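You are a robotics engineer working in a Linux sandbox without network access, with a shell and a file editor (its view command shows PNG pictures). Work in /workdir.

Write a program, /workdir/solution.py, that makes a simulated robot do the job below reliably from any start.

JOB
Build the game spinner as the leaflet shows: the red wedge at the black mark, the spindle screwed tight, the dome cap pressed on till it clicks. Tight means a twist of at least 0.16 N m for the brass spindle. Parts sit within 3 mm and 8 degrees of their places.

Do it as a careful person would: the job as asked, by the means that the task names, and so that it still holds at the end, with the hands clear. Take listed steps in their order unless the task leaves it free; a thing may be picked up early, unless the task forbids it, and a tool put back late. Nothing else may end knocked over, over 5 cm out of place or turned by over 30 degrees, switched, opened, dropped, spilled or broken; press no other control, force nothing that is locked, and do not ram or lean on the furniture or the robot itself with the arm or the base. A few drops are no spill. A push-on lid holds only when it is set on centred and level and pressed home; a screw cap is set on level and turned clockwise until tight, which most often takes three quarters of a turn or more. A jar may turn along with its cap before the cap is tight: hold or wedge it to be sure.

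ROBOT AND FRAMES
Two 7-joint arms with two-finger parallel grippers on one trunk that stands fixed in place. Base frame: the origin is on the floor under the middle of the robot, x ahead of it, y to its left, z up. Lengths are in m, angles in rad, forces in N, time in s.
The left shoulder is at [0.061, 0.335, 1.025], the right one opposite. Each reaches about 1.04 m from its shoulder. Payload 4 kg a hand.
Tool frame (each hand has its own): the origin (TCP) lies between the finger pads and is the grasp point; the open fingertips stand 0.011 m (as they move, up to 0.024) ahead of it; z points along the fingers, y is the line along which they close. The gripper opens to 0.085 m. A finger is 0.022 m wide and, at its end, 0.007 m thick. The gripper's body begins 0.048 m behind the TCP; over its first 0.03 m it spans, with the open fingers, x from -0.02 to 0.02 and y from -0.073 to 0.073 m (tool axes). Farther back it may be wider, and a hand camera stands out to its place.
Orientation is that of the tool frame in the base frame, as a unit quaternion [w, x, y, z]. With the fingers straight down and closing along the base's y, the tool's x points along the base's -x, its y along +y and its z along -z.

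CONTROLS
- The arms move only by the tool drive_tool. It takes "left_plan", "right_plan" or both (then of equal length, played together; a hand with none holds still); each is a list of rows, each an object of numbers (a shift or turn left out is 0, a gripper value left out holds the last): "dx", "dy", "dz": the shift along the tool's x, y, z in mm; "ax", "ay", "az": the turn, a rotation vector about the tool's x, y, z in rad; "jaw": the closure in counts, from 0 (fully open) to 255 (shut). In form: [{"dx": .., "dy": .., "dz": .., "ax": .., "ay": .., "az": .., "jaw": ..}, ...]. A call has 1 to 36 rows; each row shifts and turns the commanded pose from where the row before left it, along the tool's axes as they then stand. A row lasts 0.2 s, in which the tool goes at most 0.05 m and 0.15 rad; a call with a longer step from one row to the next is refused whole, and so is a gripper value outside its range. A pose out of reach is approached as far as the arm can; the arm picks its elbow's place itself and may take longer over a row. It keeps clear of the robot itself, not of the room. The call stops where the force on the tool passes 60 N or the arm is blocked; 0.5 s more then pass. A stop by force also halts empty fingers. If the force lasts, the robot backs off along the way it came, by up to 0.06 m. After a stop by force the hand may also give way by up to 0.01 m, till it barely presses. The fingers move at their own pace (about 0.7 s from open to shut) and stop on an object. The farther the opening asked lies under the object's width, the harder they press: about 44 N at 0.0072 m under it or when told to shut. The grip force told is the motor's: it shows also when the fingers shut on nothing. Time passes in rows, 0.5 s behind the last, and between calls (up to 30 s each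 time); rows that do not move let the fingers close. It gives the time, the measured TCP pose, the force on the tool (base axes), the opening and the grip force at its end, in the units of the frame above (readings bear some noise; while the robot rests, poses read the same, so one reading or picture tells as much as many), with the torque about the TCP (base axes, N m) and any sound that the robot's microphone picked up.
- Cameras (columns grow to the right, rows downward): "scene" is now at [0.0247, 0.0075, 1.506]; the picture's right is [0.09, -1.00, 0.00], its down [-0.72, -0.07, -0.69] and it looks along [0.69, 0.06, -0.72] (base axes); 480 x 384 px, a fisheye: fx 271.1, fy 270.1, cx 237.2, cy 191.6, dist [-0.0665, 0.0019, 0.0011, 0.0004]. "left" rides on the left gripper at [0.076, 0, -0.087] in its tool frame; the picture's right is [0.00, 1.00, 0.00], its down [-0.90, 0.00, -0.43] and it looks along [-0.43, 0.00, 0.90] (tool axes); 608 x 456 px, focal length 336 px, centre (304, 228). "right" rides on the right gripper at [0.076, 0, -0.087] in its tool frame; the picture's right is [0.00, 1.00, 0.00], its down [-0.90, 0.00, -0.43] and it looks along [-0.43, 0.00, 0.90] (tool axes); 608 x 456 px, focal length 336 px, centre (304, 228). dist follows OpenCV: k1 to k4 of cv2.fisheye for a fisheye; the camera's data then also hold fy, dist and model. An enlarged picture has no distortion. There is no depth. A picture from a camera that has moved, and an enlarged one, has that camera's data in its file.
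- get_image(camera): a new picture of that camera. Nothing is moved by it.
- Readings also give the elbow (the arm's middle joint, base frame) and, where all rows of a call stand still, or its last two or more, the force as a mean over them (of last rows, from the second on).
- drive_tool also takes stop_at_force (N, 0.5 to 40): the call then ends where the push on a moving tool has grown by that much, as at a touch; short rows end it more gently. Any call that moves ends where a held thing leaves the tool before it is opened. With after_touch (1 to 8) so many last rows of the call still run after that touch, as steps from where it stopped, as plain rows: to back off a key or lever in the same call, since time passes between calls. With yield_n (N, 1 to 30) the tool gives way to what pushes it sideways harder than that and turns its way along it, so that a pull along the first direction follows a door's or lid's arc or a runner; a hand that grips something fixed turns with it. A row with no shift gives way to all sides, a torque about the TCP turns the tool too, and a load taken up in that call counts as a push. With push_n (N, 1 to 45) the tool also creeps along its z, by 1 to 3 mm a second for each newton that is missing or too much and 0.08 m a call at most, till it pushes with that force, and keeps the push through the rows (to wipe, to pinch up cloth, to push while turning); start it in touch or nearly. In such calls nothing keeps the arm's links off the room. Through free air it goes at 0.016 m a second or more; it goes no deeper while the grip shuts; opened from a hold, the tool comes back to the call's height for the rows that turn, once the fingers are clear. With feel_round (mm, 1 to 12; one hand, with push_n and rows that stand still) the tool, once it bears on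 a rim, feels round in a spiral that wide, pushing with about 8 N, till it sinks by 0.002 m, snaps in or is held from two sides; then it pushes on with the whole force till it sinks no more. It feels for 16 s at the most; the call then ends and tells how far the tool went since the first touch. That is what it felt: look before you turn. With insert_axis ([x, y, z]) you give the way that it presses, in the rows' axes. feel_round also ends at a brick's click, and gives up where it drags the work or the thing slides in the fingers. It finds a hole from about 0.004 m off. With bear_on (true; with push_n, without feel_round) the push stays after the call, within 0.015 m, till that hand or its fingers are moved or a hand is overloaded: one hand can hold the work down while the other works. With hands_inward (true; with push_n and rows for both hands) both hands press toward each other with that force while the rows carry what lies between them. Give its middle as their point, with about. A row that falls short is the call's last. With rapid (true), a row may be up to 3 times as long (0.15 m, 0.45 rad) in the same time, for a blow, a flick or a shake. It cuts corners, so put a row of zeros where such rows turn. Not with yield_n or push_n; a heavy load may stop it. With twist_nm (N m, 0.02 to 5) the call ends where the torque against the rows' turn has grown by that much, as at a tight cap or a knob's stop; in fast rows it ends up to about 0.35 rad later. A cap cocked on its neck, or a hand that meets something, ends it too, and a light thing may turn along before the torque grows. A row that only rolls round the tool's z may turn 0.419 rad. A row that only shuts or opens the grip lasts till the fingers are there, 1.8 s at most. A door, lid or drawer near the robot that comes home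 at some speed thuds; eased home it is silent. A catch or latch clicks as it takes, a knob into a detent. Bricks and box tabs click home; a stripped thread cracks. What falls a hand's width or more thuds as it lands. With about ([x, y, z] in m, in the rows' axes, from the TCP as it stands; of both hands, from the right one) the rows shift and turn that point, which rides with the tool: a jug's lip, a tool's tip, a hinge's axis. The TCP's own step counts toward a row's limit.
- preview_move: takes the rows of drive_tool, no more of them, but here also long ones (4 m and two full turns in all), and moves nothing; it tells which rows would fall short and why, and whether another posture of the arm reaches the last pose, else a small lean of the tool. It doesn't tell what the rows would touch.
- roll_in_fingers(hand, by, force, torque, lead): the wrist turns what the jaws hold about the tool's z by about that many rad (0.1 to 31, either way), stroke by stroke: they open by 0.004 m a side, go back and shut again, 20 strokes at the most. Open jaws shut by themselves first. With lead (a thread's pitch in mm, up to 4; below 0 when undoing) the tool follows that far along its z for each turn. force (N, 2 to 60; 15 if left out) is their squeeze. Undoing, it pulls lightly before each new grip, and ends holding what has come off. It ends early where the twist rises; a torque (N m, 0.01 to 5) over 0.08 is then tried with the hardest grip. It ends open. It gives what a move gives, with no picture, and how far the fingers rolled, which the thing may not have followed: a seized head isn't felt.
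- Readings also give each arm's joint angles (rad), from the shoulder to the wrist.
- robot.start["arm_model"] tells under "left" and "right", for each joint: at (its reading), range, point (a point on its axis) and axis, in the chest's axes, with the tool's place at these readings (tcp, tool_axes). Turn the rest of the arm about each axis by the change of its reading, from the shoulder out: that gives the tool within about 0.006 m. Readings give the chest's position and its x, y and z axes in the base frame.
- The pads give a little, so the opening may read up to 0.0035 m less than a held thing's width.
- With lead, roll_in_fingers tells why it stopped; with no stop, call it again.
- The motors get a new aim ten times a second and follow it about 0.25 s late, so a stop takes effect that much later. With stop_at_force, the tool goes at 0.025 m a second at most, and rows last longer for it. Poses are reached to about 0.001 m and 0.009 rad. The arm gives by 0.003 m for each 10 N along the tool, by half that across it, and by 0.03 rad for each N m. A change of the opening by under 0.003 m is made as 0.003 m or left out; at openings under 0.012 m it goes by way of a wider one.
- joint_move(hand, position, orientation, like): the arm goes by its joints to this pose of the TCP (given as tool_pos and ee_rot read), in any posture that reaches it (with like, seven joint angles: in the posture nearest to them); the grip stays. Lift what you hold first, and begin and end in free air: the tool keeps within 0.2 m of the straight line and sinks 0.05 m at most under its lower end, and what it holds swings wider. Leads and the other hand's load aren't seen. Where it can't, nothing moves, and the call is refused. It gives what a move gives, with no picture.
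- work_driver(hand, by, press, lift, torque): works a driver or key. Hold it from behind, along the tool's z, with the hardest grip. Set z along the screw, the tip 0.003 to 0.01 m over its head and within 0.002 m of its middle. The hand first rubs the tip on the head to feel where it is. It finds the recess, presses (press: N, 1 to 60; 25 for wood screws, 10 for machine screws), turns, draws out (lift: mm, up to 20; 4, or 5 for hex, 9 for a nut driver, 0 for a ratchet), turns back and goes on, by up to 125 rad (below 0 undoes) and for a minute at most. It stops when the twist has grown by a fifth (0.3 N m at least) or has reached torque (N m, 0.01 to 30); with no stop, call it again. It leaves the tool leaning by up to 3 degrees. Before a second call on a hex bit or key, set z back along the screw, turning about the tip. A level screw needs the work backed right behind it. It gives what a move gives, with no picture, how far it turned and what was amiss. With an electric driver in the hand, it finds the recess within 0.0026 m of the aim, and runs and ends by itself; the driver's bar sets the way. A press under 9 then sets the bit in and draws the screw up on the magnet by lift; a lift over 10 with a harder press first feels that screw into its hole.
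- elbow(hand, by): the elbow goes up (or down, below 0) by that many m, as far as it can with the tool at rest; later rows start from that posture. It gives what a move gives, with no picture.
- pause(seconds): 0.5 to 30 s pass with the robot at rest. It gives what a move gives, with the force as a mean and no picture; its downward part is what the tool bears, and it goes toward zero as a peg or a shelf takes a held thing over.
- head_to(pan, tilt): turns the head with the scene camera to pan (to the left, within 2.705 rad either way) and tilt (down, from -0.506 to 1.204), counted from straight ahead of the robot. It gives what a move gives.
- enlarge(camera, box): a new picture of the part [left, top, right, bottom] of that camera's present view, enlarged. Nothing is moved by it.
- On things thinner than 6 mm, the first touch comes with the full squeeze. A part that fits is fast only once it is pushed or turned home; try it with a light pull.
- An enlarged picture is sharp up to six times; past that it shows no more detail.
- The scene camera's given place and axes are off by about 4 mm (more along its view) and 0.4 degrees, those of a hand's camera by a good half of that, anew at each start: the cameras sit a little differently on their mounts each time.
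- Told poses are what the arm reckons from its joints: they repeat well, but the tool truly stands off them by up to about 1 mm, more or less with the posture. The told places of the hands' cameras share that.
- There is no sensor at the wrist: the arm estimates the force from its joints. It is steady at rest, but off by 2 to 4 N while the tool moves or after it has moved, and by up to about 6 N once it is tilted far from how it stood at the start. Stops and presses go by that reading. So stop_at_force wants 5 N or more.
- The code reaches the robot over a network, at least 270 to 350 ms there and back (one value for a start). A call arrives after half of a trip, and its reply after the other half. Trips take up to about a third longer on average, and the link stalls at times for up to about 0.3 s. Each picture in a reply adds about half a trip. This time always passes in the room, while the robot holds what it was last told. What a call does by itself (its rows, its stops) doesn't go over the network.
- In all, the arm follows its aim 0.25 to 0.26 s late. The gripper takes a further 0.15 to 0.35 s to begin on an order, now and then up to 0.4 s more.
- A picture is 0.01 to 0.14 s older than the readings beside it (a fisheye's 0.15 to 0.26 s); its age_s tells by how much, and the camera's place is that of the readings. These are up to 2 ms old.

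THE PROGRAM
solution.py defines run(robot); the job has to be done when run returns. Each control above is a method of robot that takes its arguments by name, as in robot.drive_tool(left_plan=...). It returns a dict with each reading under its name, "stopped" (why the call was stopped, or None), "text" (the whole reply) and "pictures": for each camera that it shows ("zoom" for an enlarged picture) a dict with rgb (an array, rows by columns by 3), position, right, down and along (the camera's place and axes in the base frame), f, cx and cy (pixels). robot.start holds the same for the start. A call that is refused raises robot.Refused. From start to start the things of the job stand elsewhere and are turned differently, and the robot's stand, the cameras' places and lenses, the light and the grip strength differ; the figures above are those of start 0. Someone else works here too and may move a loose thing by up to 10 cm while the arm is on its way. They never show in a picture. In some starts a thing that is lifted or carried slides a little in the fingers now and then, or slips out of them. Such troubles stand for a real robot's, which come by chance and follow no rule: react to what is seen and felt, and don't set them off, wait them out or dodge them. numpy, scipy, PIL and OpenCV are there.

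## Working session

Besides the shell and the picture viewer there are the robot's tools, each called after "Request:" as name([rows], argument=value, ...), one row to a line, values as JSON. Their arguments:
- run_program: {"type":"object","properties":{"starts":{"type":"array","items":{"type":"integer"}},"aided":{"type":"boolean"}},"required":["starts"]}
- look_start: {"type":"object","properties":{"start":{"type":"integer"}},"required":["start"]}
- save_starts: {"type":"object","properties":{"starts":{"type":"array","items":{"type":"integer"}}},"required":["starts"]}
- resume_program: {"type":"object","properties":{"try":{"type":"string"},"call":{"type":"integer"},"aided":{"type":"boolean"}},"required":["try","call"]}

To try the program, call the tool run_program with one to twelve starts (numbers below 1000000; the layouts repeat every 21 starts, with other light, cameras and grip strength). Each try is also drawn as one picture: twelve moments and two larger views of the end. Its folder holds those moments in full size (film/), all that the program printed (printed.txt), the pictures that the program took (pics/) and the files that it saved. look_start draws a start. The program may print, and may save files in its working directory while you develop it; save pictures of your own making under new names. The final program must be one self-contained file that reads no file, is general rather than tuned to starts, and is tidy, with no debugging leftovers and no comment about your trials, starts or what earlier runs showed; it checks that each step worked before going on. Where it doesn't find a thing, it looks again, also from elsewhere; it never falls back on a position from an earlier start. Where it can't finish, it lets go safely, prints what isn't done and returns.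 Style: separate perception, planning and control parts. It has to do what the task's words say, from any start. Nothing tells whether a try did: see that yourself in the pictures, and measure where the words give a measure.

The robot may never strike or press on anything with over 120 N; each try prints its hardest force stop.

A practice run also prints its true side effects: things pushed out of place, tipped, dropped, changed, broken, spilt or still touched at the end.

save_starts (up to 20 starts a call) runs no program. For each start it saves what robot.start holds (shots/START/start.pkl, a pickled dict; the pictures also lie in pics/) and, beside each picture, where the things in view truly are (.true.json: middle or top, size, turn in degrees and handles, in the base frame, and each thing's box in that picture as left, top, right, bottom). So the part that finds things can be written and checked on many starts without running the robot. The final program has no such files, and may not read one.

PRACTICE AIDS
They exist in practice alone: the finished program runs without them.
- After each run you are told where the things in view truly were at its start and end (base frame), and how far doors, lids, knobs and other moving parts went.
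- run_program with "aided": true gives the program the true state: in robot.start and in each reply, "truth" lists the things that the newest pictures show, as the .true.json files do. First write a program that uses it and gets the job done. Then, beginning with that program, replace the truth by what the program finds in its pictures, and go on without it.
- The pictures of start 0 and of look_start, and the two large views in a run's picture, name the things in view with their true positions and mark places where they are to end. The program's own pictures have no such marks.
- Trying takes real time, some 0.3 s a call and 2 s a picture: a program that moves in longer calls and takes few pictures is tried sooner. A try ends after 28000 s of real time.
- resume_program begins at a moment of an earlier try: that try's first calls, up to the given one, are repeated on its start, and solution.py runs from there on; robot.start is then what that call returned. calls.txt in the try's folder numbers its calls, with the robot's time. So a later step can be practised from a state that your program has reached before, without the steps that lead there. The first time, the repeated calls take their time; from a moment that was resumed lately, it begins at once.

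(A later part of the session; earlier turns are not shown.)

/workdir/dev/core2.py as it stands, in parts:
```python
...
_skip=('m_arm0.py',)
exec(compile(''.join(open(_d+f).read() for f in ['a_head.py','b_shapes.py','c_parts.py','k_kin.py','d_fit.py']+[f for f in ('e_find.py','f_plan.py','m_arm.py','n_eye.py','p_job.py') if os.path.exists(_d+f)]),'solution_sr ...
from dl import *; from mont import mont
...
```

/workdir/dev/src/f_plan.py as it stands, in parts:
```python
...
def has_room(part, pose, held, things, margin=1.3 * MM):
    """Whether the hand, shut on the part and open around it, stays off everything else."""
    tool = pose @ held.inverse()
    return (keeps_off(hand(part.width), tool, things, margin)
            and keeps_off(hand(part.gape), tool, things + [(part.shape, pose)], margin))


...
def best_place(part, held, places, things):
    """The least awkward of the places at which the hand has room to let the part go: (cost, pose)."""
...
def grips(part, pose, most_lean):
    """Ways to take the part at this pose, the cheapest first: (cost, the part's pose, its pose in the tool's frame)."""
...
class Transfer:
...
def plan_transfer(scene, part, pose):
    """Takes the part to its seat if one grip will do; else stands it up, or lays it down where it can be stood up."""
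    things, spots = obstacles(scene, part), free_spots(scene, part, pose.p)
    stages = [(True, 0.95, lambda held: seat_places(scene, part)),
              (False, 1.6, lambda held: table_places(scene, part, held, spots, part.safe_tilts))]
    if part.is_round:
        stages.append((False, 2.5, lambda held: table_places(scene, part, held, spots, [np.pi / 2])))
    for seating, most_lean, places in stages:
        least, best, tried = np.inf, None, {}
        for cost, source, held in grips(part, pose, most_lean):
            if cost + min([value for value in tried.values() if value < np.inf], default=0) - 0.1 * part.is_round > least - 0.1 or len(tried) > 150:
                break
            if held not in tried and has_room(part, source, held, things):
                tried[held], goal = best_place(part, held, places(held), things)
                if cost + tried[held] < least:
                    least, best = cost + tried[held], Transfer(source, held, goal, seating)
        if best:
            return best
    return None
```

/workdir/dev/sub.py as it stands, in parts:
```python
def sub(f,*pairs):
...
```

```bash
cd /workdir/dev; cat src/d_fit.py src/e_find.py
```

```text
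# --------------------------------------------------------------------------------------
# Perception: pictures, and the fitting of shapes to their edges
# --------------------------------------------------------------------------------------

class View:
    """One picture of the hand camera, with the tool's pose and opening at that moment."""

    def __init__(self, picture, opening, mount=CAMERA_MOUNT, balance=np.ones(3)):
        rgb = np.asarray(picture["rgb"], np.float32) * np.float32(balance)
        self.tone = cv2.GaussianBlur(rgb, (0, 0), 0.7) / max(np.percentile(rgb[::4, ::4].max(2), 80), 20)
        axes = Rotation.from_matrix(np.column_stack([picture[key] for key in ("right", "down", "along")]))
        self.tool = Pose(picture["position"], axes.as_matrix()) @ CAMERA_MOUNT.inverse()
        self.camera = self.tool @ mount
        self.focal, self.centre = picture["f"], np.array([picture["cx"], picture["cy"]]) - 0.5
        self.size = np.array(rgb.shape[1::-1])
        self.fingers = hand_shape(round(opening / MM)).solids[:5]
        self.clear = np.ones(rgb.shape[:2], np.float32)
        for solid in self.fingers:
            hull = cv2.convexHull(np.int32(self.project(self.tool(solid.corners)).clip(-1e4, 1e4)))
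            cv2.fillConvexPoly(self.clear, hull, 0)

    def project(self, points, camera=None):
        local = (camera or self.camera).inverse()(points)
        return self.centre + self.focal * local[..., :2] / np.maximum(local[..., 2:], 1e-3)

    def cast(self, points, z):
        """Where the rays through these points meet the horizontal plane at height z."""
        rays = unit(points - self.camera.p)
        return self.camera.p + rays * (z - self.camera.p[2]) / np.minimum(rays[..., 2:], -0.05)

    def on_level(self, pixels, z):
        return self.cast(self.camera(np.insert((pixels - self.centre) / self.focal, 2, 1, axis=-1)), z)

    def pixel_size(self, point):
        return max((np.asarray(point) - self.camera.p) @ self.camera.z, 0.05) / self.focal

    def shows(self, points, others=()):
        """Which points lie in the picture and are hidden neither by the hand nor by `others`."""
        pixels = self.project(points)
        shown = np.all((pixels >= 4) & (pixels <= self.size - 5), axis=-1)
        for solids, place in [(self.fingers, self.tool)] + [(shape.solids, place) for shape, place in others]:
            local, eye = place.inverse()(points), place.inverse()(self.camera.p)
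            for solid in solids:
                shown[shown] = ~solid.hides(local[shown], eye, 0.6 * MM)
        return shown

    def sample(self, pixels):
        pixels = np.asarray(pixels, np.float32)
        values = cv2.remap(self.tone, pixels.reshape(len(pixels), -1, 2), None, cv2.INTER_LINEAR,
                           borderMode=cv2.BORDER_REPLICATE)
        return values.reshape(pixels.shape[:-1] + (3,))


def coloured_like(part, tones):
    """Which of these white-balanced tones can belong to the part."""
    hue, saturation, value = np.moveaxis(cv2.cvtColor(tones.reshape(len(tones), -1, 3), cv2.COLOR_RGB2HSV), 2, 0)
    low, high = part.shade
    if part.hue is None:
        like = (low <= value) & (value <= high) & (saturation * value < 0.07 + 0.15 * value)
    else:
        like = ((hue - part.hue[0]) % 360 < part.hue[1] - part.hue[0]) & (saturation > low) & (value > 0.12)
    return like.reshape(tones.shape[:-1])


class Outline:
    """The edges of a shape that a view should show: place on the shape, pixel, normal, length."""

    def __init__(self, view, shape, pose, others=()):
        index = shape.seen_edges(pose.inverse()(view.camera.p))
        shown = view.shows(pose(shape.points[index]), others) | (shape is OPEN_FINGERTIPS)
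        self.share = shown.mean() if len(index) else 0.0
        self.view, self.points = view, shape.points[index[shown]]
        self.pixels = view.project(pose(self.points))
        along = view.project(pose(self.points + 0.1 * shape.extents[index[shown]])) - self.pixels
        self.normals = unit(along)[:, ::-1] * [1, -1]
        self.pixel_size = view.pixel_size(pose(shape.middle))
        self.lengths = 10 * np.linalg.norm(along, axis=1) * self.pixel_size / MM

    def __len__(self):
        return len(self.points)

    def match(self, reach):
        """Looks along each normal, `reach` far, for the likeliest edge in the picture."""
        self.reach = reach = max(reach / self.pixel_size, 2.0)
        step = max(0.5, reach / 24)
        offsets = np.arange(-reach - 2 * step, reach + 2.01 * step, step)
        line = self.pixels[:, None] + offsets[None, :, None] * self.normals[:, None]
        sideways = 1.5 * (self.normals[:, ::-1] * [1, -1])[:, None]
        left, middle, right = (self.view.sample(line + k * sideways) for k in (-1, 0, 1))
        profile = (left + middle + right) / 3
        slope = np.linalg.norm(profile[:, 2:] - profile[:, :-2], axis=2) / (2 * step)
        askew = np.linalg.norm(right - left, axis=2)[:, 2:-2] / 3
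        before, here, after, offsets = slope[:, :-2], slope[:, 1:-1], slope[:, 2:], offsets[2:-2]
        strength = ((here >= before) & (here > after)) * np.maximum(here - askew, 0)
        merit = np.sqrt(np.minimum(strength, 0.15)) * np.exp(-0.5 * (offsets / (0.7 * reach)) ** 2)
        best = np.arange(len(self)), merit.argmax(1)
        curve = np.maximum(2 * here[best] - before[best] - after[best], 1e-6)
        self.offsets = offsets[best[1]] + step * np.clip(0.5 * (after[best] - before[best]) / curve, -0.5, 0.5)
        self.found = self.pixels + self.offsets[:, None] * self.normals
        self.weights = self.lengths * np.clip((strength[best] - 0.006) / 0.03, 0, 1)
        return self

    def misses(self, pose, camera=None):
        """Distances to the matched edges, in units of the expected scatter."""
        gaps = ((self.view.project(pose(self.points), camera) - self.found) * self.normals).sum(1)
        return gaps / (self.reach / 3)


def solve(residuals, values, weights, rounds=4):
    """Robust Gauss-Newton. The values count in units of their prior spread around zero."""
    identity = np.eye(len(values))
    for _ in range(rounds):
        now = residuals(values)
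        slopes = np.column_stack([(residuals(values + step) - now) / 1e-4 for step in 1e-4 * identity])
        trust = 0.1 * weights / (1 + now ** 2) ** 2
        values = values - np.linalg.solve(slopes.T @ (trust[:, None] * slopes) + identity,
                                          slopes.T @ (trust * now) + values)
    return values


def refine(views, shape, start, spread, others=(), reaches=(3, 1.5, 0.8, 0.4), axes=np.eye(3)):
    """Fits a pose near `start`. `spread` is what shift (mm) and turn (rad) along `axes` to expect."""
    spread = np.array(spread) * [MM, MM, MM, 1, 1, 1]
    pivot = start(shape.middle)

    def placed(values):
        shift, twist = (values * spread).reshape(2, 3) @ axes.T
        return start.turned(turn(twist), pivot).shifted(shift)

    values = np.zeros(6)
    for reach in reaches:
        outlines = [Outline(view, shape, placed(values), others) for view in views]
        outlines = [outline.match(reach * MM) for outline in outlines if len(outline) > 5]
        if outlines:
            values = solve(lambda v: np.concatenate([outline.misses(placed(v)) for outline in outlines]),
                           values, np.concatenate([outline.weights for outline in outlines]))
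    return placed(values)


def edge_support(view, shape, pose, others=(), least_share=0.3):
    """The share of the shape's visible edges that the picture bears out, in the direction where it is least."""
    outline = Outline(view, shape, pose, others)
    if len(outline) < 8 or outline.share < least_share:
        return 0.0
    outline.match(0.6 * MM)
    close = np.abs(outline.offsets) < max(0.35 * MM / outline.pixel_size, 0.9)
    across = (outline.normals @ circle(1, count=16)[:8, :2].T) ** 2
    return float(((outline.weights * close) @ across / (outline.lengths @ across + 0.5)).min())


def support(view, part, pose, others=()):
    """How well edges and colour together bear out that the part is at this pose (0 to 1)."""
    body = pose(part.shape.body)
    body = body[view.shows(body + 4 * MM * unit(view.camera.p - body), others)]
    if len(body) < 3:
        return 0.0
    colour = coloured_like(part, view.sample(view.project(body))).mean()
    return edge_support(view, part.shape, pose, others) * min(1.0, colour / 0.6)



# --------------------------------------------------------------------------------------
# Perception: what is known of the table, and the search for the base and the parts
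# --------------------------------------------------------------------------------------

BORNE_OUT = 0.45    # the least support at which a fit is believed
BEYOND_DOUBT = 0.7  # the support at which the search for a part ends


class Scene:
    """The base, the board under it, the parts fitted so far and the loose ones as last seen."""

    def __init__(self, base):
        self.base = self.board = base
        self.loose, self.fitted = {}, []

    def seat(self, part):
        return self.base @ part.seat

    def things(self, but=None):
        places = {**self.loose, **{part: self.seat(part) for part in self.fitted}}
        return [(part.shape, pose) for part, pose in places.items() if part is not but]

    @staticmethod
    def over(shape, pose, point):
        local = pose.inverse()(point)
        return bool(np.all(((shape.low < local) & (local < shape.high))[:2]))

    def ground(self, point):
        for shape, pose, top in ((BASE, self.base, POCKET_FLOOR), (BOARD, self.board, BOARD_TOP)):
            if self.over(shape, pose, point):
                return pose.p[2] + top
        return self.board.p[2] + TABLE_TOP

    def resting(self, part, axes, point):
        """The part, turned as `axes` say, with its middle over `point` and its lowest corner on the ground."""
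        lowest = (part.shape.corners @ axes[2]).min()
        return Pose(flat(point - axes @ part.shape.middle) + (self.ground(point) - lowest) * Z, axes)

    def in_work_area(self, points):
        x, y, _ = self.board.inverse()(points).T
        behind = np.where(np.abs(y) < LEAFLET_ROOM.high[1], 0.04, 0.12)
        return (-0.56 < x) & (x < BOARD.high[0] + behind) & (np.abs(y) < BOARD.high[1] + 0.12)


def grid(count, cell):
    steps = np.arange(-count, count + 1) * cell
    return steps[None, :, None] * X + steps[:, None, None] * Y


def chart(view, centre, count, cell, part=None):
    """The picture redrawn on the level through `centre`: its edge directions, and the part's colour."""
    pixels = np.float32(view.project(centre + grid(count, cell)))
    smooth = cv2.GaussianBlur(view.tone, (0, 0), max(0.3, 0.4 * cell / view.pixel_size(centre)))
    tones = cv2.remap(smooth, pixels, None, cv2.INTER_LINEAR, borderMode=cv2.BORDER_REPLICATE)
    clear = cv2.remap(view.clear, pixels, None, cv2.INTER_LINEAR)
    gx, gy = (cv2.Sobel(tones, -1, *order, scale=1 / 8) for order in ((1, 0), (0, 1)))
    xx, xy, yy = (gx * gx).sum(2), (gx * gy).sum(2), (gy * gy).sum(2)
    edges = np.dstack([yy - xx, -2 * xy]) * (clear / (xx + yy + 0.018 ** 2))[..., None]
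    return cv2.GaussianBlur(edges, (0, 0), 1.0), clear * (coloured_like(part, tones) if part else 1)


def slide_over(view, shape, poses, reach, part=None):
    """Slides each pose up to `reach` over the level. Gives a map of merits for each, and the map's shifts."""
    centre = np.mean([pose(shape.middle) for pose in poses], axis=0)
    cell = np.clip(max(0.8 * view.pixel_size(centre), shape.radius / 40), 0.4 * MM, 2 * MM)
    span, slide = int(1.25 * shape.radius / cell) + 2, int(reach / cell)
    edges, colour = chart(view, centre, span + slide, cell, part)

    def response(layer, points, values):
        columns, rows, _ = np.clip(np.round((points - centre) / cell).astype(int) + span, 0, 2 * span).T
        template = np.zeros((2 * span + 1, 2 * span + 1) + layer.shape[2:], np.float32)
        np.add.at(template, (rows, columns), values)
        return cv2.matchTemplate(layer, template, cv2.TM_CCORR)

    def merits(pose):
        index = shape.seen_edges(pose.inverse()(view.camera.p))
        points, ahead = (view.cast(pose(shape.points[index] + k * shape.extents[index]), centre[2]) for k in (0, 1))
        along = (ahead - points) @ [1, 1j, 0]
        doubled = along ** 2 / (np.abs(along) + 1e-9)
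        lengthwise = (doubled * doubled.sum().conjugate()).real > 0
        groups = (lengthwise, ~lengthwise) if part and part.is_round else (slice(None),)
        merit = np.min([response(edges, points[group], doubled[group, None].view(float) / np.abs(doubled[group]).sum())
                        for group in groups], axis=0)
        if part:
            body = view.cast(pose(shape.body), centre[2])
            merit *= np.minimum(response(colour, body, 1 / len(body)) / 0.7, 1)
        return merit

    return np.array([merits(pose) for pose in poses]), grid(slide, cell)


def search(view, shape, poses, reach, part=None):
    """Each of the poses where it fits best within `reach`: (merit, pose), the best first."""
    maps, shifts = slide_over(view, shape, poses, reach, part)
    return sorted(((merits.max(), pose.shifted(shifts.reshape(-1, 3)[merits.argmax()]))
                   for merits, pose in zip(maps, poses)), key=lambda hit: -hit[0])


@lru_cache(maxsize=None)
def ways_to_lie(kind):
    """Orientations in which a part of this kind can come to rest."""
    if kind in ("wedge", "arrow"):
        return [turn(yaw * Z) for yaw in np.radians(np.arange(0, 360, 6))]
    tilts, step = {"ring": ((22, 45, 68, 90), 24), "cap": ((25, 50, 75, 90, 115, 145, 180), 26),
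                   "spindle": ((70, 90, 105), 9)}[kind]
    return [np.eye(3)] + [turn(yaw * Z) @ turn(tilt * Y) for tilt in np.radians(tilts) for yaw in np.linspace(
        0, 2 * np.pi, max(1, round(360 * np.sin(tilt) / step)), endpoint=False)]


def resting_poses(scene, part, point):
    return [scene.resting(part, axes, point) for axes in ways_to_lie(part.kind)]


def sightings(view, scene, part, on_base, tile=0.08):
    """Points in a wide picture at which the part may lie, the likeliest first."""
    like = cv2.erode(np.uint8(coloured_like(part, view.tone) * view.clear), np.ones((3, 3)))
    contrast = cv2.morphologyEx(view.tone, cv2.MORPH_GRADIENT, np.ones((7, 7))).max(2)
    points = view.on_level(1.0 * np.argwhere(like * (contrast > 0.12))[:, ::-1], scene.board.p[2] + BOARD_TOP)
    tiles, counts = np.unique(np.round(points[scene.in_work_area(points)] / tile), axis=0, return_counts=True)
    others, hits = scene.things(part), []
    for centre in tile * tiles[counts > 8]:
        poses = resting_poses(scene, part, centre)
        maps, shifts = slide_over(view, part.shape, poses, 0.55 * tile, part)
        best = maps.max(0)
        for row, column in np.argwhere((best > 0.15) & (best == cv2.dilate(best, np.ones((15, 15))))):
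            pose = poses[maps[:, row, column].argmax()].shifted(shifts[row, column])
            hits.append((best[row, column], pose))
    places = []
    for merit, pose in sorted(hits, key=lambda hit: -hit[0]):
        point = pose(part.shape.middle)
        if (len(places) < 14 and scene.in_work_area(point) and (on_base or not scene.over(BASE, scene.base, point))
                and all(np.linalg.norm(point - other) > 0.015 for _, other in places)
                and view.shows(pose(part.shape.body), others).mean() > 0.3):
            places.append((merit + recognise(view, scene, part, point, 0.008)[0], point))
    return [point for _, point in sorted(places, key=lambda place: -place[0])]


def shows_bore(part, pose, eye):
    """From 0 where a ring is seen edge-on, as any pair of corners may look, to 1 where its bore is plain."""
    return np.clip(abs(unit(eye - pose(part.shape.middle)) @ pose.z) / 0.2 - 1, 0, 1) if part.kind == "ring" else 1.0


def fit_loose(views, scene, part, start):
    """Fits a pose near `start`; a part that stands flat on the ground is taken to do so exactly."""
    others = scene.things(part) + [(BASE, scene.base)]

    def rated(pose):
        in_sight = min(view.shows(pose(part.shape.corners)).mean() for view in views)
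        bore = max(shows_bore(part, pose, view.camera.p) for view in views)
        return min(support(view, part, pose, others) for view in views) * min(1, in_sight / 0.8) * (0.62 + 0.38 * bore), pose

    best = rated(refine(views, part.shape, start, (3, 3, 5, 0.2, 0.2, 0.1), others))
    pose = best[1]
    if pose.tilt < 0.2 or (part.kind == "ring" and pose.tilt > np.pi - 0.2):
        point = views[-1].cast(pose(part.shape.middle), scene.ground(pose(part.shape.middle)) + part.shape.middle[2])
        level_pose = scene.resting(part, turn(pose.yaw * Z), point)
        merit, level_pose = rated(refine(views, part.shape, level_pose, (2, 2, 0.5, 0, 0, 0.05), others, (1.5, 0.8, 0.4)))
        if merit > best[0] - 0.06:
            return merit, level_pose
    return best


def recognise(view, scene, part, point, reach):
    """The best borne-out pose of the part within `reach` of the line of sight to `point`: (merit, pose)."""
    for _ in range(2):
        point = view.cast(point, scene.ground(point) + 8 * MM)
    hits = search(view, part.shape, resting_poses(scene, part, point), reach, part)
    fits = [fit_loose([view], scene, part, pose) for merit, pose in hits[:4] if merit > max(0.15, 0.8 * hits[0][0])]
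    return max(fits, key=lambda fit: fit[0] + 0.05 * (fit[1].tilt < 1e-3), default=(0.0, None))


def fit_pair(first, second, scene, part, pose):
    """Fits two views together, from the likeliest depths along the first one's line of sight."""
    sight = unit(pose(part.shape.middle) - first.camera.p)
    others = scene.things(part) + [(BASE, scene.base)]
    starts = [pose.shifted(depth * sight) for depth in np.arange(-20, 21, 4) * MM]
    starts = [refine([second], part.shape, start, (1, 1, 1, 0, 0, 0), others, (1.5, 0.6)) for start in starts]
    starts = sorted(starts, key=lambda start: -support(second, part, start, others))[:2]
    starts.append(recognise(second, scene, part, pose(part.shape.middle), 0.015)[1] or pose)
    return max((fit_loose([first, second], scene, part, start) for start in starts), key=lambda fit: fit[0])


def fit_seated(view, scene, part, seat_pose):
    """Fits the part at or near its seat: (merit, pose)."""
    others = scene.things(part) + [(BASE, scene.base)]
    spread = (0.4, 0.4, 3, 0.02, 0.02, 0) if part.is_round else (1, 1, 2, 0.04, 0.04, 0.05)
    pose = refine([view], part.shape, seat_pose, spread, others)
    return support(view, part, pose, others), pose


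def sits(part, pose, seat_pose):
    """Whether the pose is well within what the job allows around the seat."""
    miss = pose(part.shape.middle) - seat_pose(part.shape.middle)
    tilt = min(pose.tilt, np.pi - pose.tilt) if part.kind == "ring" else pose.tilt
    return np.linalg.norm(miss) < 1.8 * MM and tilt < 0.05 and (part.is_round or between(pose.x, seat_pose.x) < 0.07)


def fit_again(view, scene, part, pose):
    """The part's pose in a fresh picture, if it is still about where it was; else None."""
    others = scene.things(part) + [(BASE, scene.base)]
    pose = refine([view], part.shape, pose, (3, 3, 0.3, 0.005, 0.005, 0 if part.is_round and pose.tilt < 0.1 else 0.04), others)
    return pose if support(view, part, pose, others) > BORNE_OUT else None


def fit_held(view, part, held):
    """The part's pose in the tool's frame, which may have changed from `held`; None if it is not seen."""
    def rated(handicap, twist, shift):
        start = held.turned(turn(twist), held(part.grip_point)).shifted(shift * MM)
        spread = 1.5, 0.3, 1 if handicap > 0.05 else 0.4, 0.008, 0.05, 0 if part.is_round else 0.05
        pose = refine([view], part.shape, view.tool @ start, spread, axes=view.tool.R)
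        return edge_support(view, part.shape, pose) - handicap, view.tool.inverse() @ pose

    spins = [0] if part.is_round else np.arange(-4, 5) * 0.06
    fits = [rated(0.1 * abs(spin), spin * held.z, 0 * Z) for spin in spins]
    if max(merit for merit, _ in fits) < 0.7:
        fits += [rated(0.08, pitch * Y + spin * held.z, shift) for pitch in (0, 0.12, -0.12, 0.3, -0.3, 0.5, -0.5)
                 for spin in (spins if pitch == 0 else [0]) for shift in (0 * Z, 4 * Z, 8 * Z, -2.5 * Z, 4 * X, -4 * X)]
    merit, pose = max(fits, key=lambda fit: fit[0])
    return pose if merit > 0.35 else None


def fit_base(view, scene, hidden_by=()):
    """The base's pose in a fresh picture, if it is still about where it was; else None."""
    others = scene.things() + list(hidden_by)
    pose = refine([view], BASE, scene.base, (2, 2, 0.2, 0, 0, 0.006), others, (2.5, 1.2, 0.6))
    return pose if edge_support(view, BASE, pose, others, 0.1) > 0.5 else None


def find_wheel(view, heights, near=None):
    """The wheel's middle at the best of these heights, anywhere in the picture or close to `near`."""
    hits = [search(view, BASE, [Pose(view.on_level(view.centre, z) if near is None else view.cast(near, z))],
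                   0.4 if near is None else 0.03)[0] for z in heights]
    merit, pose = max(hits, key=lambda hit: hit[0])
    return pose.p if merit > 0.25 else None


def find_mark(view, hub):
    """The base's pose, from the black mark on the white plate; None where the mark is not seen."""
    probes = np.concatenate([(MARK + MARK.mean(0)) / 2, [(-112, 14, 0), (-112, -14, 0), (-119, 20, 0), (-119, -20, 0)]])
    yaws = np.radians(np.arange(360))
    spots = np.array([Pose(hub, turn(yaw * Z))(probes * MM) for yaw in yaws])
    brightness = view.sample(view.project(spots)).max(2)
    shown = view.shows(spots.reshape(-1, 3)).reshape(len(yaws), -1).all(1)
    contrast = shown * (brightness[:, 3:].min(1) - brightness[:, :3].mean(1))
    if contrast.max() < 0.25:
        return None
    return Pose(hub, turn(np.angle(np.exp(1j * yaws) @ (contrast > 0.8 * contrast.max())) * Z))


def white_balance(view, base):
    """Channel gains that make the base's white plate grey."""
    spots = base(circle(88, count=90) * MM)
    white = np.median(view.sample(view.project(spots[view.shows(spots)])), axis=0)
    return white.mean() / white


def calibrate(views, base):
    """The camera's true mount and the base's pose, from views of the base from several sides."""
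    spread = np.array([3 * MM] * 3 + [0.005] * 3 + [10 * MM] * 3 + [0.05])

    def placed(values):
        step = values * spread
        return CAMERA_MOUNT @ Pose(step[:3], turn(step[3:6])), Pose(base.p + step[6:9], turn(step[9] * Z) @ base.R)

    def residuals(values):
        mount, pose = placed(values)
        return np.concatenate([outline.misses(pose, outline.view.tool @ mount) for outline in wheels]
                              + [outline.misses(Pose(), mount) for outline in fingertips])

    wheels, fingertips, values = [], [], np.zeros(10)
    for view in views:
        hub = find_wheel(view, base.p[2] + np.array([-8, -4, 0, 4, 8]) * MM, base.p)
        if hub is not None:
            seen = refine([view], BASE, Pose(hub, base.R), (3, 3, 3, 0.004, 0.004, 0.03))
            wheels.append(Outline(view, BASE, seen).match(1 * MM))
    for slack in (20, 6, 2):
        values = solve(lambda v: residuals(v) / slack, values, np.concatenate([outline.weights for outline in wheels]))
    for reach in (3, 2, 1.2, 0.8):
        mount, pose = placed(values)
        for view in views:
            view.camera = view.tool @ mount
        wheels = [Outline(view, BASE, pose).match(reach * MM) for view in views]
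        fingertips = [Outline(view, OPEN_FINGERTIPS, view.tool).match(reach * MM) for view in views]
        values = solve(residuals, values, np.concatenate([outline.weights for outline in wheels]
                                                         + [8 * outline.weights for outline in fingertips]))
    return placed(values)
```

```bash
cd /workdir/dev; cat t_plan.py; echo ------; cat t_plan2.py; echo -----; cat devlog.py; echo ----; cat rl.py; cat ev.sh; cat sub.py; nproc
```

```text
from core2 import *
import time,pickle
def tpose(part,th):
    t=th[tname(part)]
    if t['tilt']==0 or not part.is_round: return true_pose(part,th)
    return None
for s in range(21):
    th=start_truth(s); scene=Scene(true_base(th))
    for p in LEAFLET_ORDER:
        if tname(p) in th and tpose(p,th): scene.loose[p]=tpose(p,th)
    o=[]; T=time.time()
    for p in LEAFLET_ORDER:
        if p in scene.loose:
            tr=plan_transfer(scene,p,scene.loose[p])
            if tr is None: o.append(p.name[:4]+' NONE')
            else:
                a=tr.source@tr.held.inverse(); b=tr.goal@tr.held.inverse()
                o.append('%s %s%d/%d'%(p.name[:2],'' if tr.seating else '!',np.degrees(between(a.z,-Z)).round(),np.degrees(between(b.z,-Z)).round()))
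            del scene.loose[p]
        scene.fitted.append(p)
    print(s,' '.join(o),round(time.time()-T,1))
------
from core2 import *
import time,pickle
th=start_truth(11); 
def desc(tr):
    if tr is None: return 'NONE'
    a=tr.source@tr.held.inverse(); b=tr.goal@tr.held.inverse()
    return '%s%d/%d'%('S' if tr.seating else ('U' if tr.goal.tilt<0.1 else 'L'),np.degrees(between(a.z,-Z)).round(),np.degrees(between(b.z,-Z)).round())
scene=Scene(true_base(th))
for p in WEDGES+[ARROW]: scene.loose[p]=true_pose(p,th)
for xy in ((0.3,0.12),(0.32,0.35),(0.42,0.2),(0.5,0.4),(0.52,0.1),(0.4,0.6)):
    o=[];T=time.time()
    for az in range(0,360,45):
        pose=scene.resting(SPINDLE,turn(np.radians(az)*Z)@turn(np.pi/2*Y),np.array([*xy,0.75]))
        tr=plan_transfer(scene,SPINDLE,pose); o.append(desc(tr))
    print(xy,o,round((time.time()-T)/8,1))
print(tr.held.p*1e3,tr.held(SPINDLE.grip_point)*1e3)
scene.fitted=[SPINDLE]
for part,R,x in ((COLLAR,turn(np.pi/2*Y),-0.1697),(CAP,turn(np.pi*Y),-0.3),(CAP,turn(np.pi/2*Y),-0.3),(CAP,turn(np.pi/2*X),-0.3),(BUSH,turn(np.pi/2*X),-0.3),(BUSH,turn(-0.77*Y),-0.172),(BUSH,turn(0.68*Y),0.143)):
    T=time.time(); pose=scene.resting(part,scene.board.R@R,scene.board([x,0,0])); scene.loose[part]=pose
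    tr=plan_transfer(scene,part,pose); del scene.loose[part]
    print(part.name,desc(tr),tr and tr.held(part.grip_point)*1e3,round(time.time()-T,1))
-----


# ---- development harness ----
import pickle as _pk, traceback as _tb, time as _time
np.set_printoptions(precision=2, suppress=True, linewidth=200)
_ev = open('events.txt', 'w')
def _f(x):
    if isinstance(x, Pose): return 'P(%s z%s y%.1f)' % ((x.p * 1e3).round(1), x.z.round(3), np.degrees(x.yaw))
    if isinstance(x, Part): return x.name
    if isinstance(x, Transfer): return 'T(src %s held %s goal %s %s)' % (_f(x.source), _f(x.held), _f(x.goal), x.seating)
    if isinstance(x, (tuple, list)): return '(' + ', '.join(map(_f, x)) + ')'
    if isinstance(x, np.ndarray): return str((x * 1e3).round(0))
    if isinstance(x, (float, np.floating)): return '%.3f' % x
    if isinstance(x, (View, Scene, Job, Arm)): return '.'
    return str(x)
def _say(s): _ev.write('%4d %s\n' % (REC.n, s)); _ev.flush()
def _pack(x):
    if isinstance(x, Pose): return ('Pose', x.p, x.R)
    if isinstance(x, Part): return ('Part', x.name)
    if isinstance(x, View): return ('View', x.n, x.opening, _pack(x.tool.inverse() @ x.camera), x.balance)
    if isinstance(x, Scene): return ('Scene', _pack(x.base), _pack(x.board), {p.name: _pack(q) for p, q in x.loose.items()}, [p.name for p in x.fitted])
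    if isinstance(x, Transfer): return ('Transfer', _pack(x.source), _pack(x.held), _pack(x.goal), x.seating)
    if isinstance(x, (tuple, list)): return ('List', [_pack(y) for y in x])
    if isinstance(x, Shape): return None
    return x
_depth = [0]
def _trace(name, show_args=True):
    fn = globals()[name]
    def wrapped(*a, **k):
        args = _pack(a); t = _time.process_time(); _depth[0] += 1
        try: r = fn(*a, **k)
        finally: _depth[0] -= 1
        if _depth[0] == 0:
            REC.log.append((REC.n, 'call', name, (args, _pack(r))))
            _say('    %s %s -> %s (%.1fs)' % (name, [x.name for x in a if isinstance(x, Part)], _f(r), _time.process_time() - t))
        return r
    globals()[name] = wrapped
def _method(cls, name):
    fn = getattr(cls, name)
    def wrapped(self, *a, **k):
        try: r = fn(self, *a, **k)
        except (Setback, Unfinished) as e:
            if not getattr(e, 'told', 0):
                e.told = 1; _say('!! %s: %s' % (name, e)); print('%d %s %s: %s' % (REC.n, CUR[0], name, e))
            raise
        arm = self if cls is Arm else self.arm
        _say('  %s %s -> %s tool %s open %.1f' % (name, [x.name for x in a if isinstance(x, Part)], _f(r), _f(arm.pose), arm.opening * 1e3))
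        return r
    setattr(cls, name, wrapped)
for _n in ('calibrate', 'sightings', 'recognise', 'fit_loose', 'fit_pair', 'fit_again', 'fit_held', 'fit_base', 'fit_seated', 'plan_transfer', 'find_wheel', 'find_mark'): _trace(_n)
for _n in ('go', 'look_at', 'survey', 'measure', 'locate', 'pick', 'insert', 'set_down', 'is_seated', 'tighten_spindle', 'press_cap', 'set_up', 'check_load', 'find_base'):
    _method(Job, _n) if _n not in ('go', 'check_load', 'look_at') or 0 else None
for _n in ('lower', 'line_up', 'screw', 'push'): _method(Arm, _n)
CUR = ['-']
_fit = Job.fit
def _fit2(self, part): CUR[0] = part.name; _say('==== ' + part.name); return _fit(self, part)
Job.fit = _fit2
_vinit = View.__init__
def _vinit2(self, picture, opening, mount=CAMERA_MOUNT, balance=np.ones(3)):
    _vinit(self, picture, opening, mount, balance); self.n, self.opening, self.balance = REC.n, opening, balance
View.__init__ = _vinit2
class _Rec:
    def __init__(s, robot):
        s._r = robot; s.start = robot.start; s.Refused = robot.Refused; s.n = 0
        s.log = [(0, 'start', {}, s._strip(robot.start))]
    def _strip(s, r):
        r = {a: b for a, b in r.items() if a != 'text' and not a.startswith(('right', 'chest'))}
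        r['pictures'] = {k: {a: b for a, b in v.items() if a != 'rgb'} for k, v in r.get('pictures', {}).items()}
        return r
    def __getattr__(s, name):
        def call(**k):
            s.n += 1
            r = getattr(s._r, name)(**k)
            s.log.append((s.n, name, k, s._strip(r)))
            if r.get('heard'): _say('heard ' + str(r['heard']))
            if r.get('stopped') and 'as much as was asked' not in r['stopped']: _say('stopped: ' + r['stopped'][:150])
            return r
        return call
    def note(s, tag, data=None): s.log.append((s.n, 'note', tag, data))
_run = run
def run(robot):
    rec = _Rec(robot); globals()['REC'] = rec
    try: _run(rec)
    except Exception: print(_tb.format_exc())
    finally: _pk.dump(rec.log, open('log.pkl', 'wb')); print('cpu %.0f s' % _time.process_time())
----
"""dev: replay a logged run: views by call number, traced calls with their arguments"""
from core2 import *
import pickle,glob,cv2
PARTS={p.name:p for p in LEAFLET_ORDER}
class Run:
    def __init__(s,d):
        if not d.startswith('/'): d=sorted(glob.glob('/workdir/runs/'+d+'*'))[0]
        s.d=d; s.log=pickle.load(open(d+'/log.pkl','rb'))
        files=sorted((f for f in glob.glob(d+'/pics/*.png') if not f.split('/')[-1].startswith('000')),key=lambda f:int(f.split('/')[-1].split('_')[0]))
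        s.pics={}; s.replies={}; s.calls=[]; k=0; s.opening={}; op=0.085
        s.mount=CAMERA_MOUNT; s.balance=np.ones(3)
        for e in s.log:
            n,name=e[0],e[1]
            if name=='call':
                s.calls.append((n,e[2],e[3][0],e[3][1]))
                for a in e[3][0][1]:
                    if isinstance(a,tuple) and a[0]=='View': s.mount=Pose(*a[3][1:]); s.balance=a[4]
                continue
            if name=='note': continue
            r=e[3]; s.replies[n]=(name,e[2],r); op=r.get('left_opening',op)
            if name=='start': s.pics[0]=(r['pictures']['left'],d+'/pics/000_left.png',op); continue
            for c,p in r['pictures'].items():
                s.pics[n]=(p,files[k],op); k+=1
    def pic(s,n):
        p,f,op=s.pics[n]; p=dict(p); p['rgb']=cv2.imread(f)[:,:,::-1].copy(); return p
    def view(s,n,mount=None,balance=None):
        v=View(s.pic(n),s.pics[n][2],mount or s.mount,s.balance if balance is None else balance); v.n=n; return v
    def un(s,x):
        if not isinstance(x,tuple): return x
        t=x[0]
        if t=='Pose': return Pose(x[1],x[2])
        if t=='Part': return PARTS[x[1]]
        if t=='View': return s.view(x[1],s.un(x[3]),x[4])
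        if t=='Scene':
            sc=Scene(s.un(x[1])); sc.board=s.un(x[2]); sc.loose={PARTS[k]:s.un(v) for k,v in x[3].items()}; sc.fitted=[PARTS[k] for k in x[4]]; return sc
        if t=='Transfer': return Transfer(s.un(x[1]),s.un(x[2]),s.un(x[3]),x[4])
        if t=='List': return [s.un(y) for y in x[1]]
        return x
    def call(s,n,name,k=0):
        c=[c for c in s.calls if c[0]==n and c[1]==name][k]
        return s.un(c[2]),s.un(c[3])
def P(x): return 'P(%s z%s y%.1f)'%((x.p*1e3).round(1),x.z.round(2),np.degrees(x.yaw)) if x is not None else 'None'
#!/bin/bash
# ev.sh run from to [width]
awk -v a=$2 -v b=$3 '$1>=a && $1<=b' /workdir/runs/$1*/events.txt | grep -v -e fit_base -e 'fit_loose' | sed -e 's/ tool P/ T/; s/  */ /g; s/\[ /[/g' | cut -c1-${4:-170}
def sub(f,*pairs):
    f=f if '/' in f else '/workdir/dev/src/'+f
    s=open(f).read()
    for p in pairs:
        if len(p)==2:
            assert s.count(p[0])==1,(f,p[0],s.count(p[0])); s=s.replace(p[0],p[1])
        else:
            a=s.index(p[0]); b=s.index(p[1],a) if p[1] else len(s); s=s[:a]+p[2]+s[b:]
    open(f,'w').write(s)
2
```

```bash
cd /workdir/dev; cat core2.py | head -30; python3 - <<'E'
from sub import sub
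sub('f_plan.py',("        least, best, tried = np.inf, None, {}","        if best:",'''        least, best, tried = np.inf, None, set()
        for cost, source, held in grips(part, pose, most_lean):
            if cost > least - 0.05 or len(tried) > (40 if best else 150):
                break
            if held not in tried and has_room(part, source, held, things):
                tried.add(held)
                end_cost, goal = best_place(part, held, places(held), things)
                if cost + end_cost < least:
                    least, best = cost + end_cost, Transfer(source, held, goal, seating)
'''))
E
timeout 550 python3 t_plan2.py
```

```text
import sys,os,glob
_d='/workdir/dev/src/'
_skip=('m_arm0.py',)
exec(compile(''.join(open(_d+f).read() for f in ['a_head.py','b_shapes.py','c_parts.py','k_kin.py','d_fit.py']+[f for f in ('e_find.py','f_plan.py','m_arm.py','n_eye.py','p_job.py') if os.path.exists(_d+f)]),'solution_src','exec'))
from dl import *; from mont import mont
np.set_printoptions(precision=3,suppress=True,linewidth=200)
TN={'spindle':'brass spindle','bush':'nylon bush','arrow':'spinner arrow','collar':'top collar','dome cap':'dome cap'}
def tname(p): return TN.get(p.name,p.name.replace(' wedge',' game wedge'))
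def start_truth(s):
    th={}
    for k in (s%21,s%21+21):
        for f in glob.glob(f'/workdir/shots/{k}/pics/*.true.json'):
            for t in json.load(open(f))['things']: th[t['name']]=t
    if s%21==19: th['nylon bush']=dict(centre=[0.805,0.286,0.755],yaw=0,tilt=0)
    return th
def true_base(th):
    b=th['spinner base']; yaw=np.radians(b['yaw']+90)
    return Pose(np.array(b['centre'])+0.01*heading(yaw)+[0,0,0.001],turn(yaw*Z))
def true_pose(part,th):
    t=th[tname(part)]; R=turn(np.radians(t['yaw']+(90 if part.kind=='wedge' else 0))*Z)
    return Pose(np.array(t['centre'])-R@part.shape.middle,R)
def show(view,items=(),scale=1,text=None):
    im=np.clip(view.tone*190,0,255).astype(np.uint8)[:,:,::-1]
    im=cv2.resize(im,None,fx=scale,fy=scale,interpolation=cv2.INTER_CUBIC).copy()
    for it in items:
        px=Outline(view,it[0],it[1]).pixels
        for u in px: cv2.circle(im,tuple(np.round(((u+0.5)*scale-0.5)*16).astype(int)),12,it[2] if len(it)>2 else (0,255,0),-1,cv2.LINE_AA,4)
    return im
(0.3, 0.12) ['S38/52', 'S38/52', 'S40/52', 'L0/0', 'S40/52', 'S38/52', 'S38/52', 'S38/52'] 0.7
(0.32, 0.35) ['S38/52', 'S38/52', 'S38/52', 'U33/60', 'L15/0', 'L15/0', 'S38/52', 'S38/52'] 1.2
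(0.42, 0.2) ['S38/52', 'S38/52', 'S38/52', 'U33/60', 'U33/60', 'S38/52', 'S38/52', 'S38/52'] 1.1
(0.5, 0.4) ['S38/52', 'S38/52', 'S38/52', 'S38/52', 'L0/0', 'S40/52', 'S38/52', 'S38/52'] 0.9
(0.52, 0.1) ['S38/52', 'S38/52', 'S47/45', 'L15/0', 'L0/0', 'L15/0', 'S47/45', 'S38/52'] 0.8
(0.4, 0.6) ['S38/52', 'S38/52', 'S38/52', 'S38/52', 'S40/52', 'L0/0', 'S38/52', 'S38/52'] 1.0
[-9.653  0.    24.779] [ 0.     0.    17.237]
collar L0/47 [ 8.     0.    16.063] 1.7
dome cap L45/45 [ 0.     0.    22.015] 1.4
dome cap S38/52 [ 3.     0.    19.015] 0.8
dome cap S38/52 [ 3.     0.    19.015] 0.6
bush L22/25 [ 0.     0.    18.906] 5.4
bush S23/30 [ 0.     0.    22.906] 1.5
bush L21/17 [-5.5    0.    15.906] 0.6
```

```bash
cd /workdir/dev; timeout 550 python3 t_plan.py
```

```text
0 sp 0/0 pu 21/21 ye 0/0 te 7/7 re 0/0 or 0/0 bl 14/14 pi 0/0 gr 14/14 ar 0/0 co 0/0 do 0/0 9.4
1 pu 7/7 ye 0/0 te 0/0 re 0/0 or 0/0 bl 0/0 pi 0/0 gr 0/0 bu 0/0 ar 0/0 co 7/7 do 7/7 7.8
2 pu 14/14 ye 0/0 te 7/7 re 0/0 or 0/0 bl 7/7 pi 0/0 gr 7/7 bu 0/0 ar 0/0 co 0/0 do 0/0 7.0
3 pu 7/7 ye 0/0 te 0/0 re 0/0 or 0/0 bl 7/7 pi 0/0 gr 7/7 bu 0/0 ar 0/0 co 0/0 do 0/0 7.1
4 pu 7/7 ye 0/0 te 0/0 re 0/0 or 0/0 bl 0/0 pi 0/0 gr 0/0 bu 0/0 ar 0/0 co 7/7 do 7/7 7.9
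5 pu 14/14 ye 0/0 te 0/0 re 0/0 or 0/0 bl 7/7 pi 0/0 gr 7/7 bu 0/0 ar 0/0 co 0/0 do 0/0 7.9
6 pu 14/14 ye 0/0 te 7/7 re 0/0 or 0/0 bl 7/7 pi 0/0 gr 7/7 bu 0/0 ar 0/0 co 0/0 do 0/0 7.5
7 pu 14/14 ye 0/0 te 7/7 re 0/0 or 0/0 bl 7/7 pi 0/0 gr 7/7 bu 0/0 ar 0/0 co 0/0 do 0/0 7.1
8 pu 14/14 ye 0/0 te 7/7 re 0/0 or 0/0 bl 7/7 pi 0/0 gr 7/7 ar 0/0 co 0/0 do 0/0 6.9
9 pu 7/7 ye 0/0 te 0/0 re 0/0 or 0/0 bl 0/0 pi 0/0 gr 0/0 bu 0/0 ar 0/0 co 0/0 do 7/7 7.8
10 pu 14/14 ye 0/0 te 0/0 re 0/0 or 0/0 bl 7/7 pi 0/0 gr 7/7 bu 0/0 ar 0/0 co 0/0 do 0/0 7.3
11 pu 21/21 ye 0/0 te 7/7 re 0/0 or 0/0 bl 14/14 pi 0/0 gr 14/14 bu 0/0 ar 0/0 co 0/0 do 0/0 7.3
12 pu 14/14 ye 0/0 te 0/0 re 0/0 or 0/0 bl 7/7 pi 0/0 gr 7/7 ar 0/0 co 0/0 do 7/7 7.8
13 pu 7/7 ye 0/0 te 0/0 re 0/0 or 0/0 bl 0/0 pi 0/0 gr 7/7 bu 7/7 ar 0/0 co 0/0 do 7/7 7.3
14 pu 21/21 ye 0/0 te 14/14 re 0/0 or 7/7 bl 14/14 pi 0/0 gr 14/14 bu 0/0 ar 0/0 co 0/0 do 0/0 7.5
15 pu 14/14 ye 0/0 te 0/0 re 0/0 or 0/0 bl 7/7 pi 0/0 gr 7/7 bu 0/0 ar 0/0 co 0/0 do 0/0 9.2
16 pu 7/7 ye 0/0 te 0/0 re 0/0 or 0/0 bl 0/0 pi 0/0 gr 0/0 bu 0/0 ar 0/0 do 7/7 7.1
17 pu 21/21 ye 0/0 te 7/7 re 0/0 or 0/0 bl 14/14 pi 0/0 gr 14/14 ar 0/0 co 0/0 do 0/0 7.0
18 pu 14/14 ye 0/0 te 7/7 re 0/0 or 0/0 bl 7/7 pi 0/0 gr 7/7 bu 0/0 ar 0/0 co 0/0 do 0/0 7.4
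19 pu 14/14 ye 0/0 te 0/0 re 0/0 or 0/0 bl 7/7 pi 0/0 gr 7/7 bu 14/14 ar 0/0 co 0/0 do 0/0 9.5
20 pu 21/21 ye 0/0 te 14/14 re 0/0 or 7/7 bl 14/14 pi 7/7 gr 21/21 bu 0/0 ar 0/0 co 0/0 do 0/0 9.1
```

```bash
cd /workdir/dev; cat t11.py; ls /workdir/runs | tail -8; timeout 500 python3 t11.py 2>&1 | cut -c1-200 | tail -60
```

```text
from rl import *
def pose(rep):
    w,x,y,z=rep['left_ee_rot']; return Pose(rep['left_tool_pos'],Rotation.from_quat([x,y,z,w]).as_matrix())
A=[]
for name in sys.argv[1:]:
    r=Run(name); print(name); held=None; base=None
    calls={}
    for c in r.calls: calls.setdefault(c[0],[]).append(c)
    prev=None; last=-99
    for n in sorted(r.replies):
        nm,kw,rep=r.replies[n]
        if nm=='drive_tool' and kw.get('stop_at_force') and held is not None and n-hn<7 and part.kind=='wedge' and abs(rep['left_opening']-0.014)<0.002 and base is not None:
            seat=base@part.seat
            a=seat.inverse()@prev@held; b=seat.inverse()@pose(rep)@held
            if abs(b.p[0])<0.01:
                k=[64*MM,0,0]; t=[21*MM,0,0]
                print('  ',n,'+' if n-last<12 else ' ',part.name[:4],'hy%4d'%np.degrees(held.yaw),'aim knob',((a(k)-k)*1e3)[:2].round(1),'tip y %.1f'%(a(t)[1]*1e3),'end',((b(k)-k)*1e3).round(1),'F',(seat.R.T@rep['left_ft_force']).round(1),'stop' if rep['stopped'] else '')
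                if n-last>=12: A.append(np.r_[((a(k)-k)*1e3)[:2],(b(k)-k)*1e3])
                last=n
        if nm=='drive_tool': prev=pose(rep)
        for c in calls.get(n,[]):
            if c[1]=='fit_held' and c[3]: held=r.un(c[3]); part=PARTS[c[2][1][1][1]]; hn=n
            if c[1]=='fit_base' and c[3]: base=r.un(c[3])
A=np.array(A); print(A.mean(0),A.std(0))
011_start0
012_start0
013_start0
014_start0
015_start0
015_start12
015_start16
015_start7
/workdir/dev/t11.py:24: RuntimeWarning: Mean of empty slice.
  A=np.array(A); print(A.mean(0),A.std(0))
numpy/_core/_methods.py:144: RuntimeWarning: invalid value encountered in scalar divide
  ret = ret.dtype.type(ret / rcount)
numpy/_core/_methods.py:222: RuntimeWarning: Degrees of freedom <= 0 for slice
  ret = _var(a, axis=axis, dtype=dtype, out=out, ddof=ddof,
numpy/_core/_methods.py:180: RuntimeWarning: invalid value encountered in divide
  arrmean = um.true_divide(arrmean, div, out=arrmean,
numpy/_core/_methods.py:214: RuntimeWarning: invalid value encountered in scalar divide
  ret = ret.dtype.type(ret / rcount)
nan nan
```

```bash
cd /workdir/dev; timeout 500 python3 t11.py 014_start0 015_start0 015_start7 015_start12 015_start16 2>&1 | sed 's/  */ /g' | cut -c1-130
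```

```text
014_start0
 87 purp hy 179 aim knob [ 0. -0.] tip y 0.0 end [ 0.3 -0.3 0.4] F [ 1.8 -1.5 0.9] stop
 109 yell hy 177 aim knob [ 0. -0.1] tip y 0.0 end [-0. -0.3 -1.1] F [0.2 0.6 3.5] 
 130 teal hy -45 aim knob [-0.1 -0. ] tip y 0.2 end [ 0.1 -0.6 0.8] F [-1.2 -0.8 1.1] stop
 160 red hy 45 aim knob [-0.1 -0. ] tip y -0.2 end [-0. 0.2 1.1] F [ 0.2 -0.8 2.1] stop
 180 oran hy-177 aim knob [-0. -0.] tip y -0.0 end [-0.2 0.5 3.5] F [-1.2 -0.5 0.7] stop
 188 + oran hy-176 aim knob [0.1 0. ] tip y -0.1 end [-0. 0.3 1.1] F [-0.3 -0.7 4.2] 
 210 blue hy -15 aim knob [-0.1 -0. ] tip y -0.1 end [ 0.4 -0.5 1. ] F [-0.6 -1.2 4.2] 
 239 pink hy-165 aim knob [0.1 0.2] tip y 0.2 end [ 0.1 -0. 0.5] F [-1.8 0.9 4.8] 
 266 gree hy -45 aim knob [-0.1 -0.1] tip y -0.2 end [ 0.8 -0.1 0.7] F [1.9 1. 4.3] 
015_start0
 114 purp hy-179 aim knob [-0.2 0. ] tip y 0.2 end [ 0.1 -0.4 0.4] F [0.9 0.2 4.5] 
 134 yell hy-170 aim knob [-0.4 0.6] tip y 0.7 end [-0. 0.5 4.3] F [ 1.2 -0.1 1.6] stop
 139 + yell hy-173 aim knob [0.1 0.2] tip y 0.3 end [ 0. -0.2 0.7] F [1.1 1.4 5.4] 
 168 teal hy -46 aim knob [-0.4 0.3] tip y 0.4 end [0.1 0.1 1. ] F [-0.8 0.1 -0.1] stop
 198 red hy 176 aim knob [-0.2 0.2] tip y 0.2 end [-0.6 0.4 0.5] F [ 0.1 -1.8 1. ] stop
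 218 oran hy -75 aim knob [ 0.3 -0. ] tip y 0.0 end [-0.1 0.5 0.3] F [-0.5 -0.6 1. ] stop
 237 blue hy -15 aim knob [0.2 0. ] tip y 0.1 end [ 0.1 0.1 -0.1] F [-0.7 -0.2 3.7] 
 256 pink hy-165 aim knob [0.1 0. ] tip y 0.0 end [ 0.1 -0.2 0.2] F [-0.8 -0.4 4.7] 
 277 gree hy -46 aim knob [0. 0.] tip y -0.2 end [0.2 0.1 0. ] F [-1.1 0.8 4. ] 
015_start7
 111 purp hy 0 aim knob [-0.5 0.2] tip y 0.1 end [ 0. -0.5 -0.5] F [ 0.3 -0.4 3.8] 
 135 yell hy-179 aim knob [-0.1 0.1] tip y 0.3 end [0.1 0.3 0.6] F [ 1. -1.8 0.6] stop
 169 teal hy-164 aim knob [-0.2 -0.4] tip y -0.3 end [-0.2 -0.3 0.5] F [-0.8 -1.2 1.6] stop
 188 red hy-179 aim knob [-0. -0.2] tip y -0.4 end [0.1 0.1 0.7] F [-0.7 -0.2 1.2] stop
 208 oran hy 179 aim knob [ 1.1 -0.5] tip y -0.8 end [0.4 0.1 0.6] F [-2.4 -0.1 0.8] stop
 234 blue hy-179 aim knob [-0.1 -0. ] tip y -0.1 end [ 0.3 -0.2 0.5] F [-1. 1.7 1.4] stop
 255 pink hy-165 aim knob [-0.3 -0.1] tip y -0.1 end [0.6 0.6 0.1] F [1.1 1.6 1. ] stop
 275 gree hy -45 aim knob [ 0.4 -0.3] tip y -0.3 end [ 0.2 -0.3 0.8] F [0.9 0.4 1.7] stop
015_start12
 125 purp hy-134 aim knob [ 0.1 -0. ] tip y -0.0 end [-0.6 0.5 0.6] F [-0.8 0.3 2. ] stop
 146 yell hy 179 aim knob [-0.1 -0.1] tip y -0.1 end [ 0.1 -0.3 1.2] F [ 0.5 -0.8 1. ] stop
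 167 teal hy-165 aim knob [0.1 0.3] tip y 0.3 end [-0.1 -0.5 0.2] F [ 1.4 -2. 0.1] stop
 185 red hy 178 aim knob [-0.3 -0.1] tip y -0.1 end [-0.2 0.4 0.8] F [-1.5 -0.4 0. ] stop
 236 red hy 44 aim knob [-0.5 0.9] tip y 0.8 end [0. 0.4 7.5] F [-1.2 -0.7 0.3] stop
 243 + red hy 43 aim knob [0.2 0.1] tip y 0.2 end [0.6 0.6 4.8] F [-0.5 -0.9 0. ] stop
 292 red hy 179 aim knob [-0.1 0.1] tip y 0.1 end [ 1.1 -0.1 3. ] F [-0.3 -0.6 0.5] stop
 298 + red hy 178 aim knob [-0.3 0. ] tip y 0.0 end [ 0. -0.1 4.5] F [ 0.9 -0.3 0.2] stop
 304 + red hy 179 aim knob [-0.1 0. ] tip y 0.1 end [ 0.1 -0.1 5.3] F [ 0.4 -0.4 0.1] stop
 311 + red hy 179 aim knob [ 0.1 -0.1] tip y -0.2 end [0.3 0. 6.1] F [-0.4 1.2 0.7] stop
 335 red hy 179 aim knob [0. 1.1] tip y 1.2 end [0.7 1. 5.2] F [-1. -0.9 -0.1] stop
 341 + red hy 179 aim knob [-0.2 -0.2] tip y -0.3 end [ 0.5 -0.1 -0.4] F [ 0.4 -0.4 2.9] 
 376 oran hy 176 aim knob [-0. 0.2] tip y -0.0 end [-0.3 0.9 4.6] F [-1.2 2.1 -0.8] stop
 382 + oran hy 176 aim knob [ 0.5 -0.1] tip y -0.2 end [0.6 0.3 0.6] F [-1.2 0.4 3.7] 
 425 blue hy 179 aim knob [0.5 0. ] tip y 0.2 end [ 0.1 -0.2 0.5] F [-0.7 0.8 -0.5] stop
 448 pink hy-167 aim knob [0.1 0.1] tip y 0.1 end [ 0.1 -0.3 4. ] F [1.3 0.6 0.8] stop
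 455 + pink hy-168 aim knob [0.1 0.3] tip y 0.3 end [-0.2 0.3 0.2] F [-0.8 -0.1 4.7] 
 477 gree hy 104 aim knob [0.2 0.1] tip y 0.1 end [ 0.6 -0.1 -0.1] F [-0.7 0.1 2. ] 
015_start16
 103 purp hy 45 aim knob [-0.1 -0.7] tip y -0.8 end [-0.2 -0.5 0.3] F [-3. 0.3 4.6] 
 131 purp hy 0 aim knob [ 0. -0.1] tip y -0.0 end [ 0.1 -0.3 0. ] F [-4.2 -0. 4.4] 
 159 yell hy 179 aim knob [ 0.1 -0.5] tip y -0.4 end [-0.1 -0.5 0.6] F [-1.7 3.2 5.4] 
 229 teal hy-165 aim knob [0.2 0.1] tip y 0.1 end [-0.7 -0.3 0.5] F [-0.2 3. 3.2] 
 250 red hy -14 aim knob [0.2 0.1] tip y 0.2 end [0.2 0.2 5.7] F [2.9 1.5 0.6] stop
 256 + red hy -14 aim knob [-0.2 0.2] tip y 0.2 end [0. 0.6 0. ] F [1.4 2.3 6.4] 
 275 oran hy-179 aim knob [-0. 0.3] tip y 0.1 end [0.6 0.6 0.7] F [ 1.4 -0.4 0.3] stop
 302 blue hy-179 aim knob [-0.1 0.1] tip y 0.1 end [-0.4 0.5 0.7] F [ 0.9 -1.3 0. ] stop
 323 pink hy-164 aim knob [-0.1 -0.1] tip y -0.1 end [ 0.3 -0. 0.6] F [-0.4 -3.4 5.2] 
 348 gree hy-149 aim knob [ 0.1 -0.2] tip y -0.2 end [ 0.1 -0.9 0.5] F [-2.4 -2.2 3.8] 
[0.001 0.029 0.091 0.008 1.227] [0.267 0.305 0.354 0.42 1.786]
```

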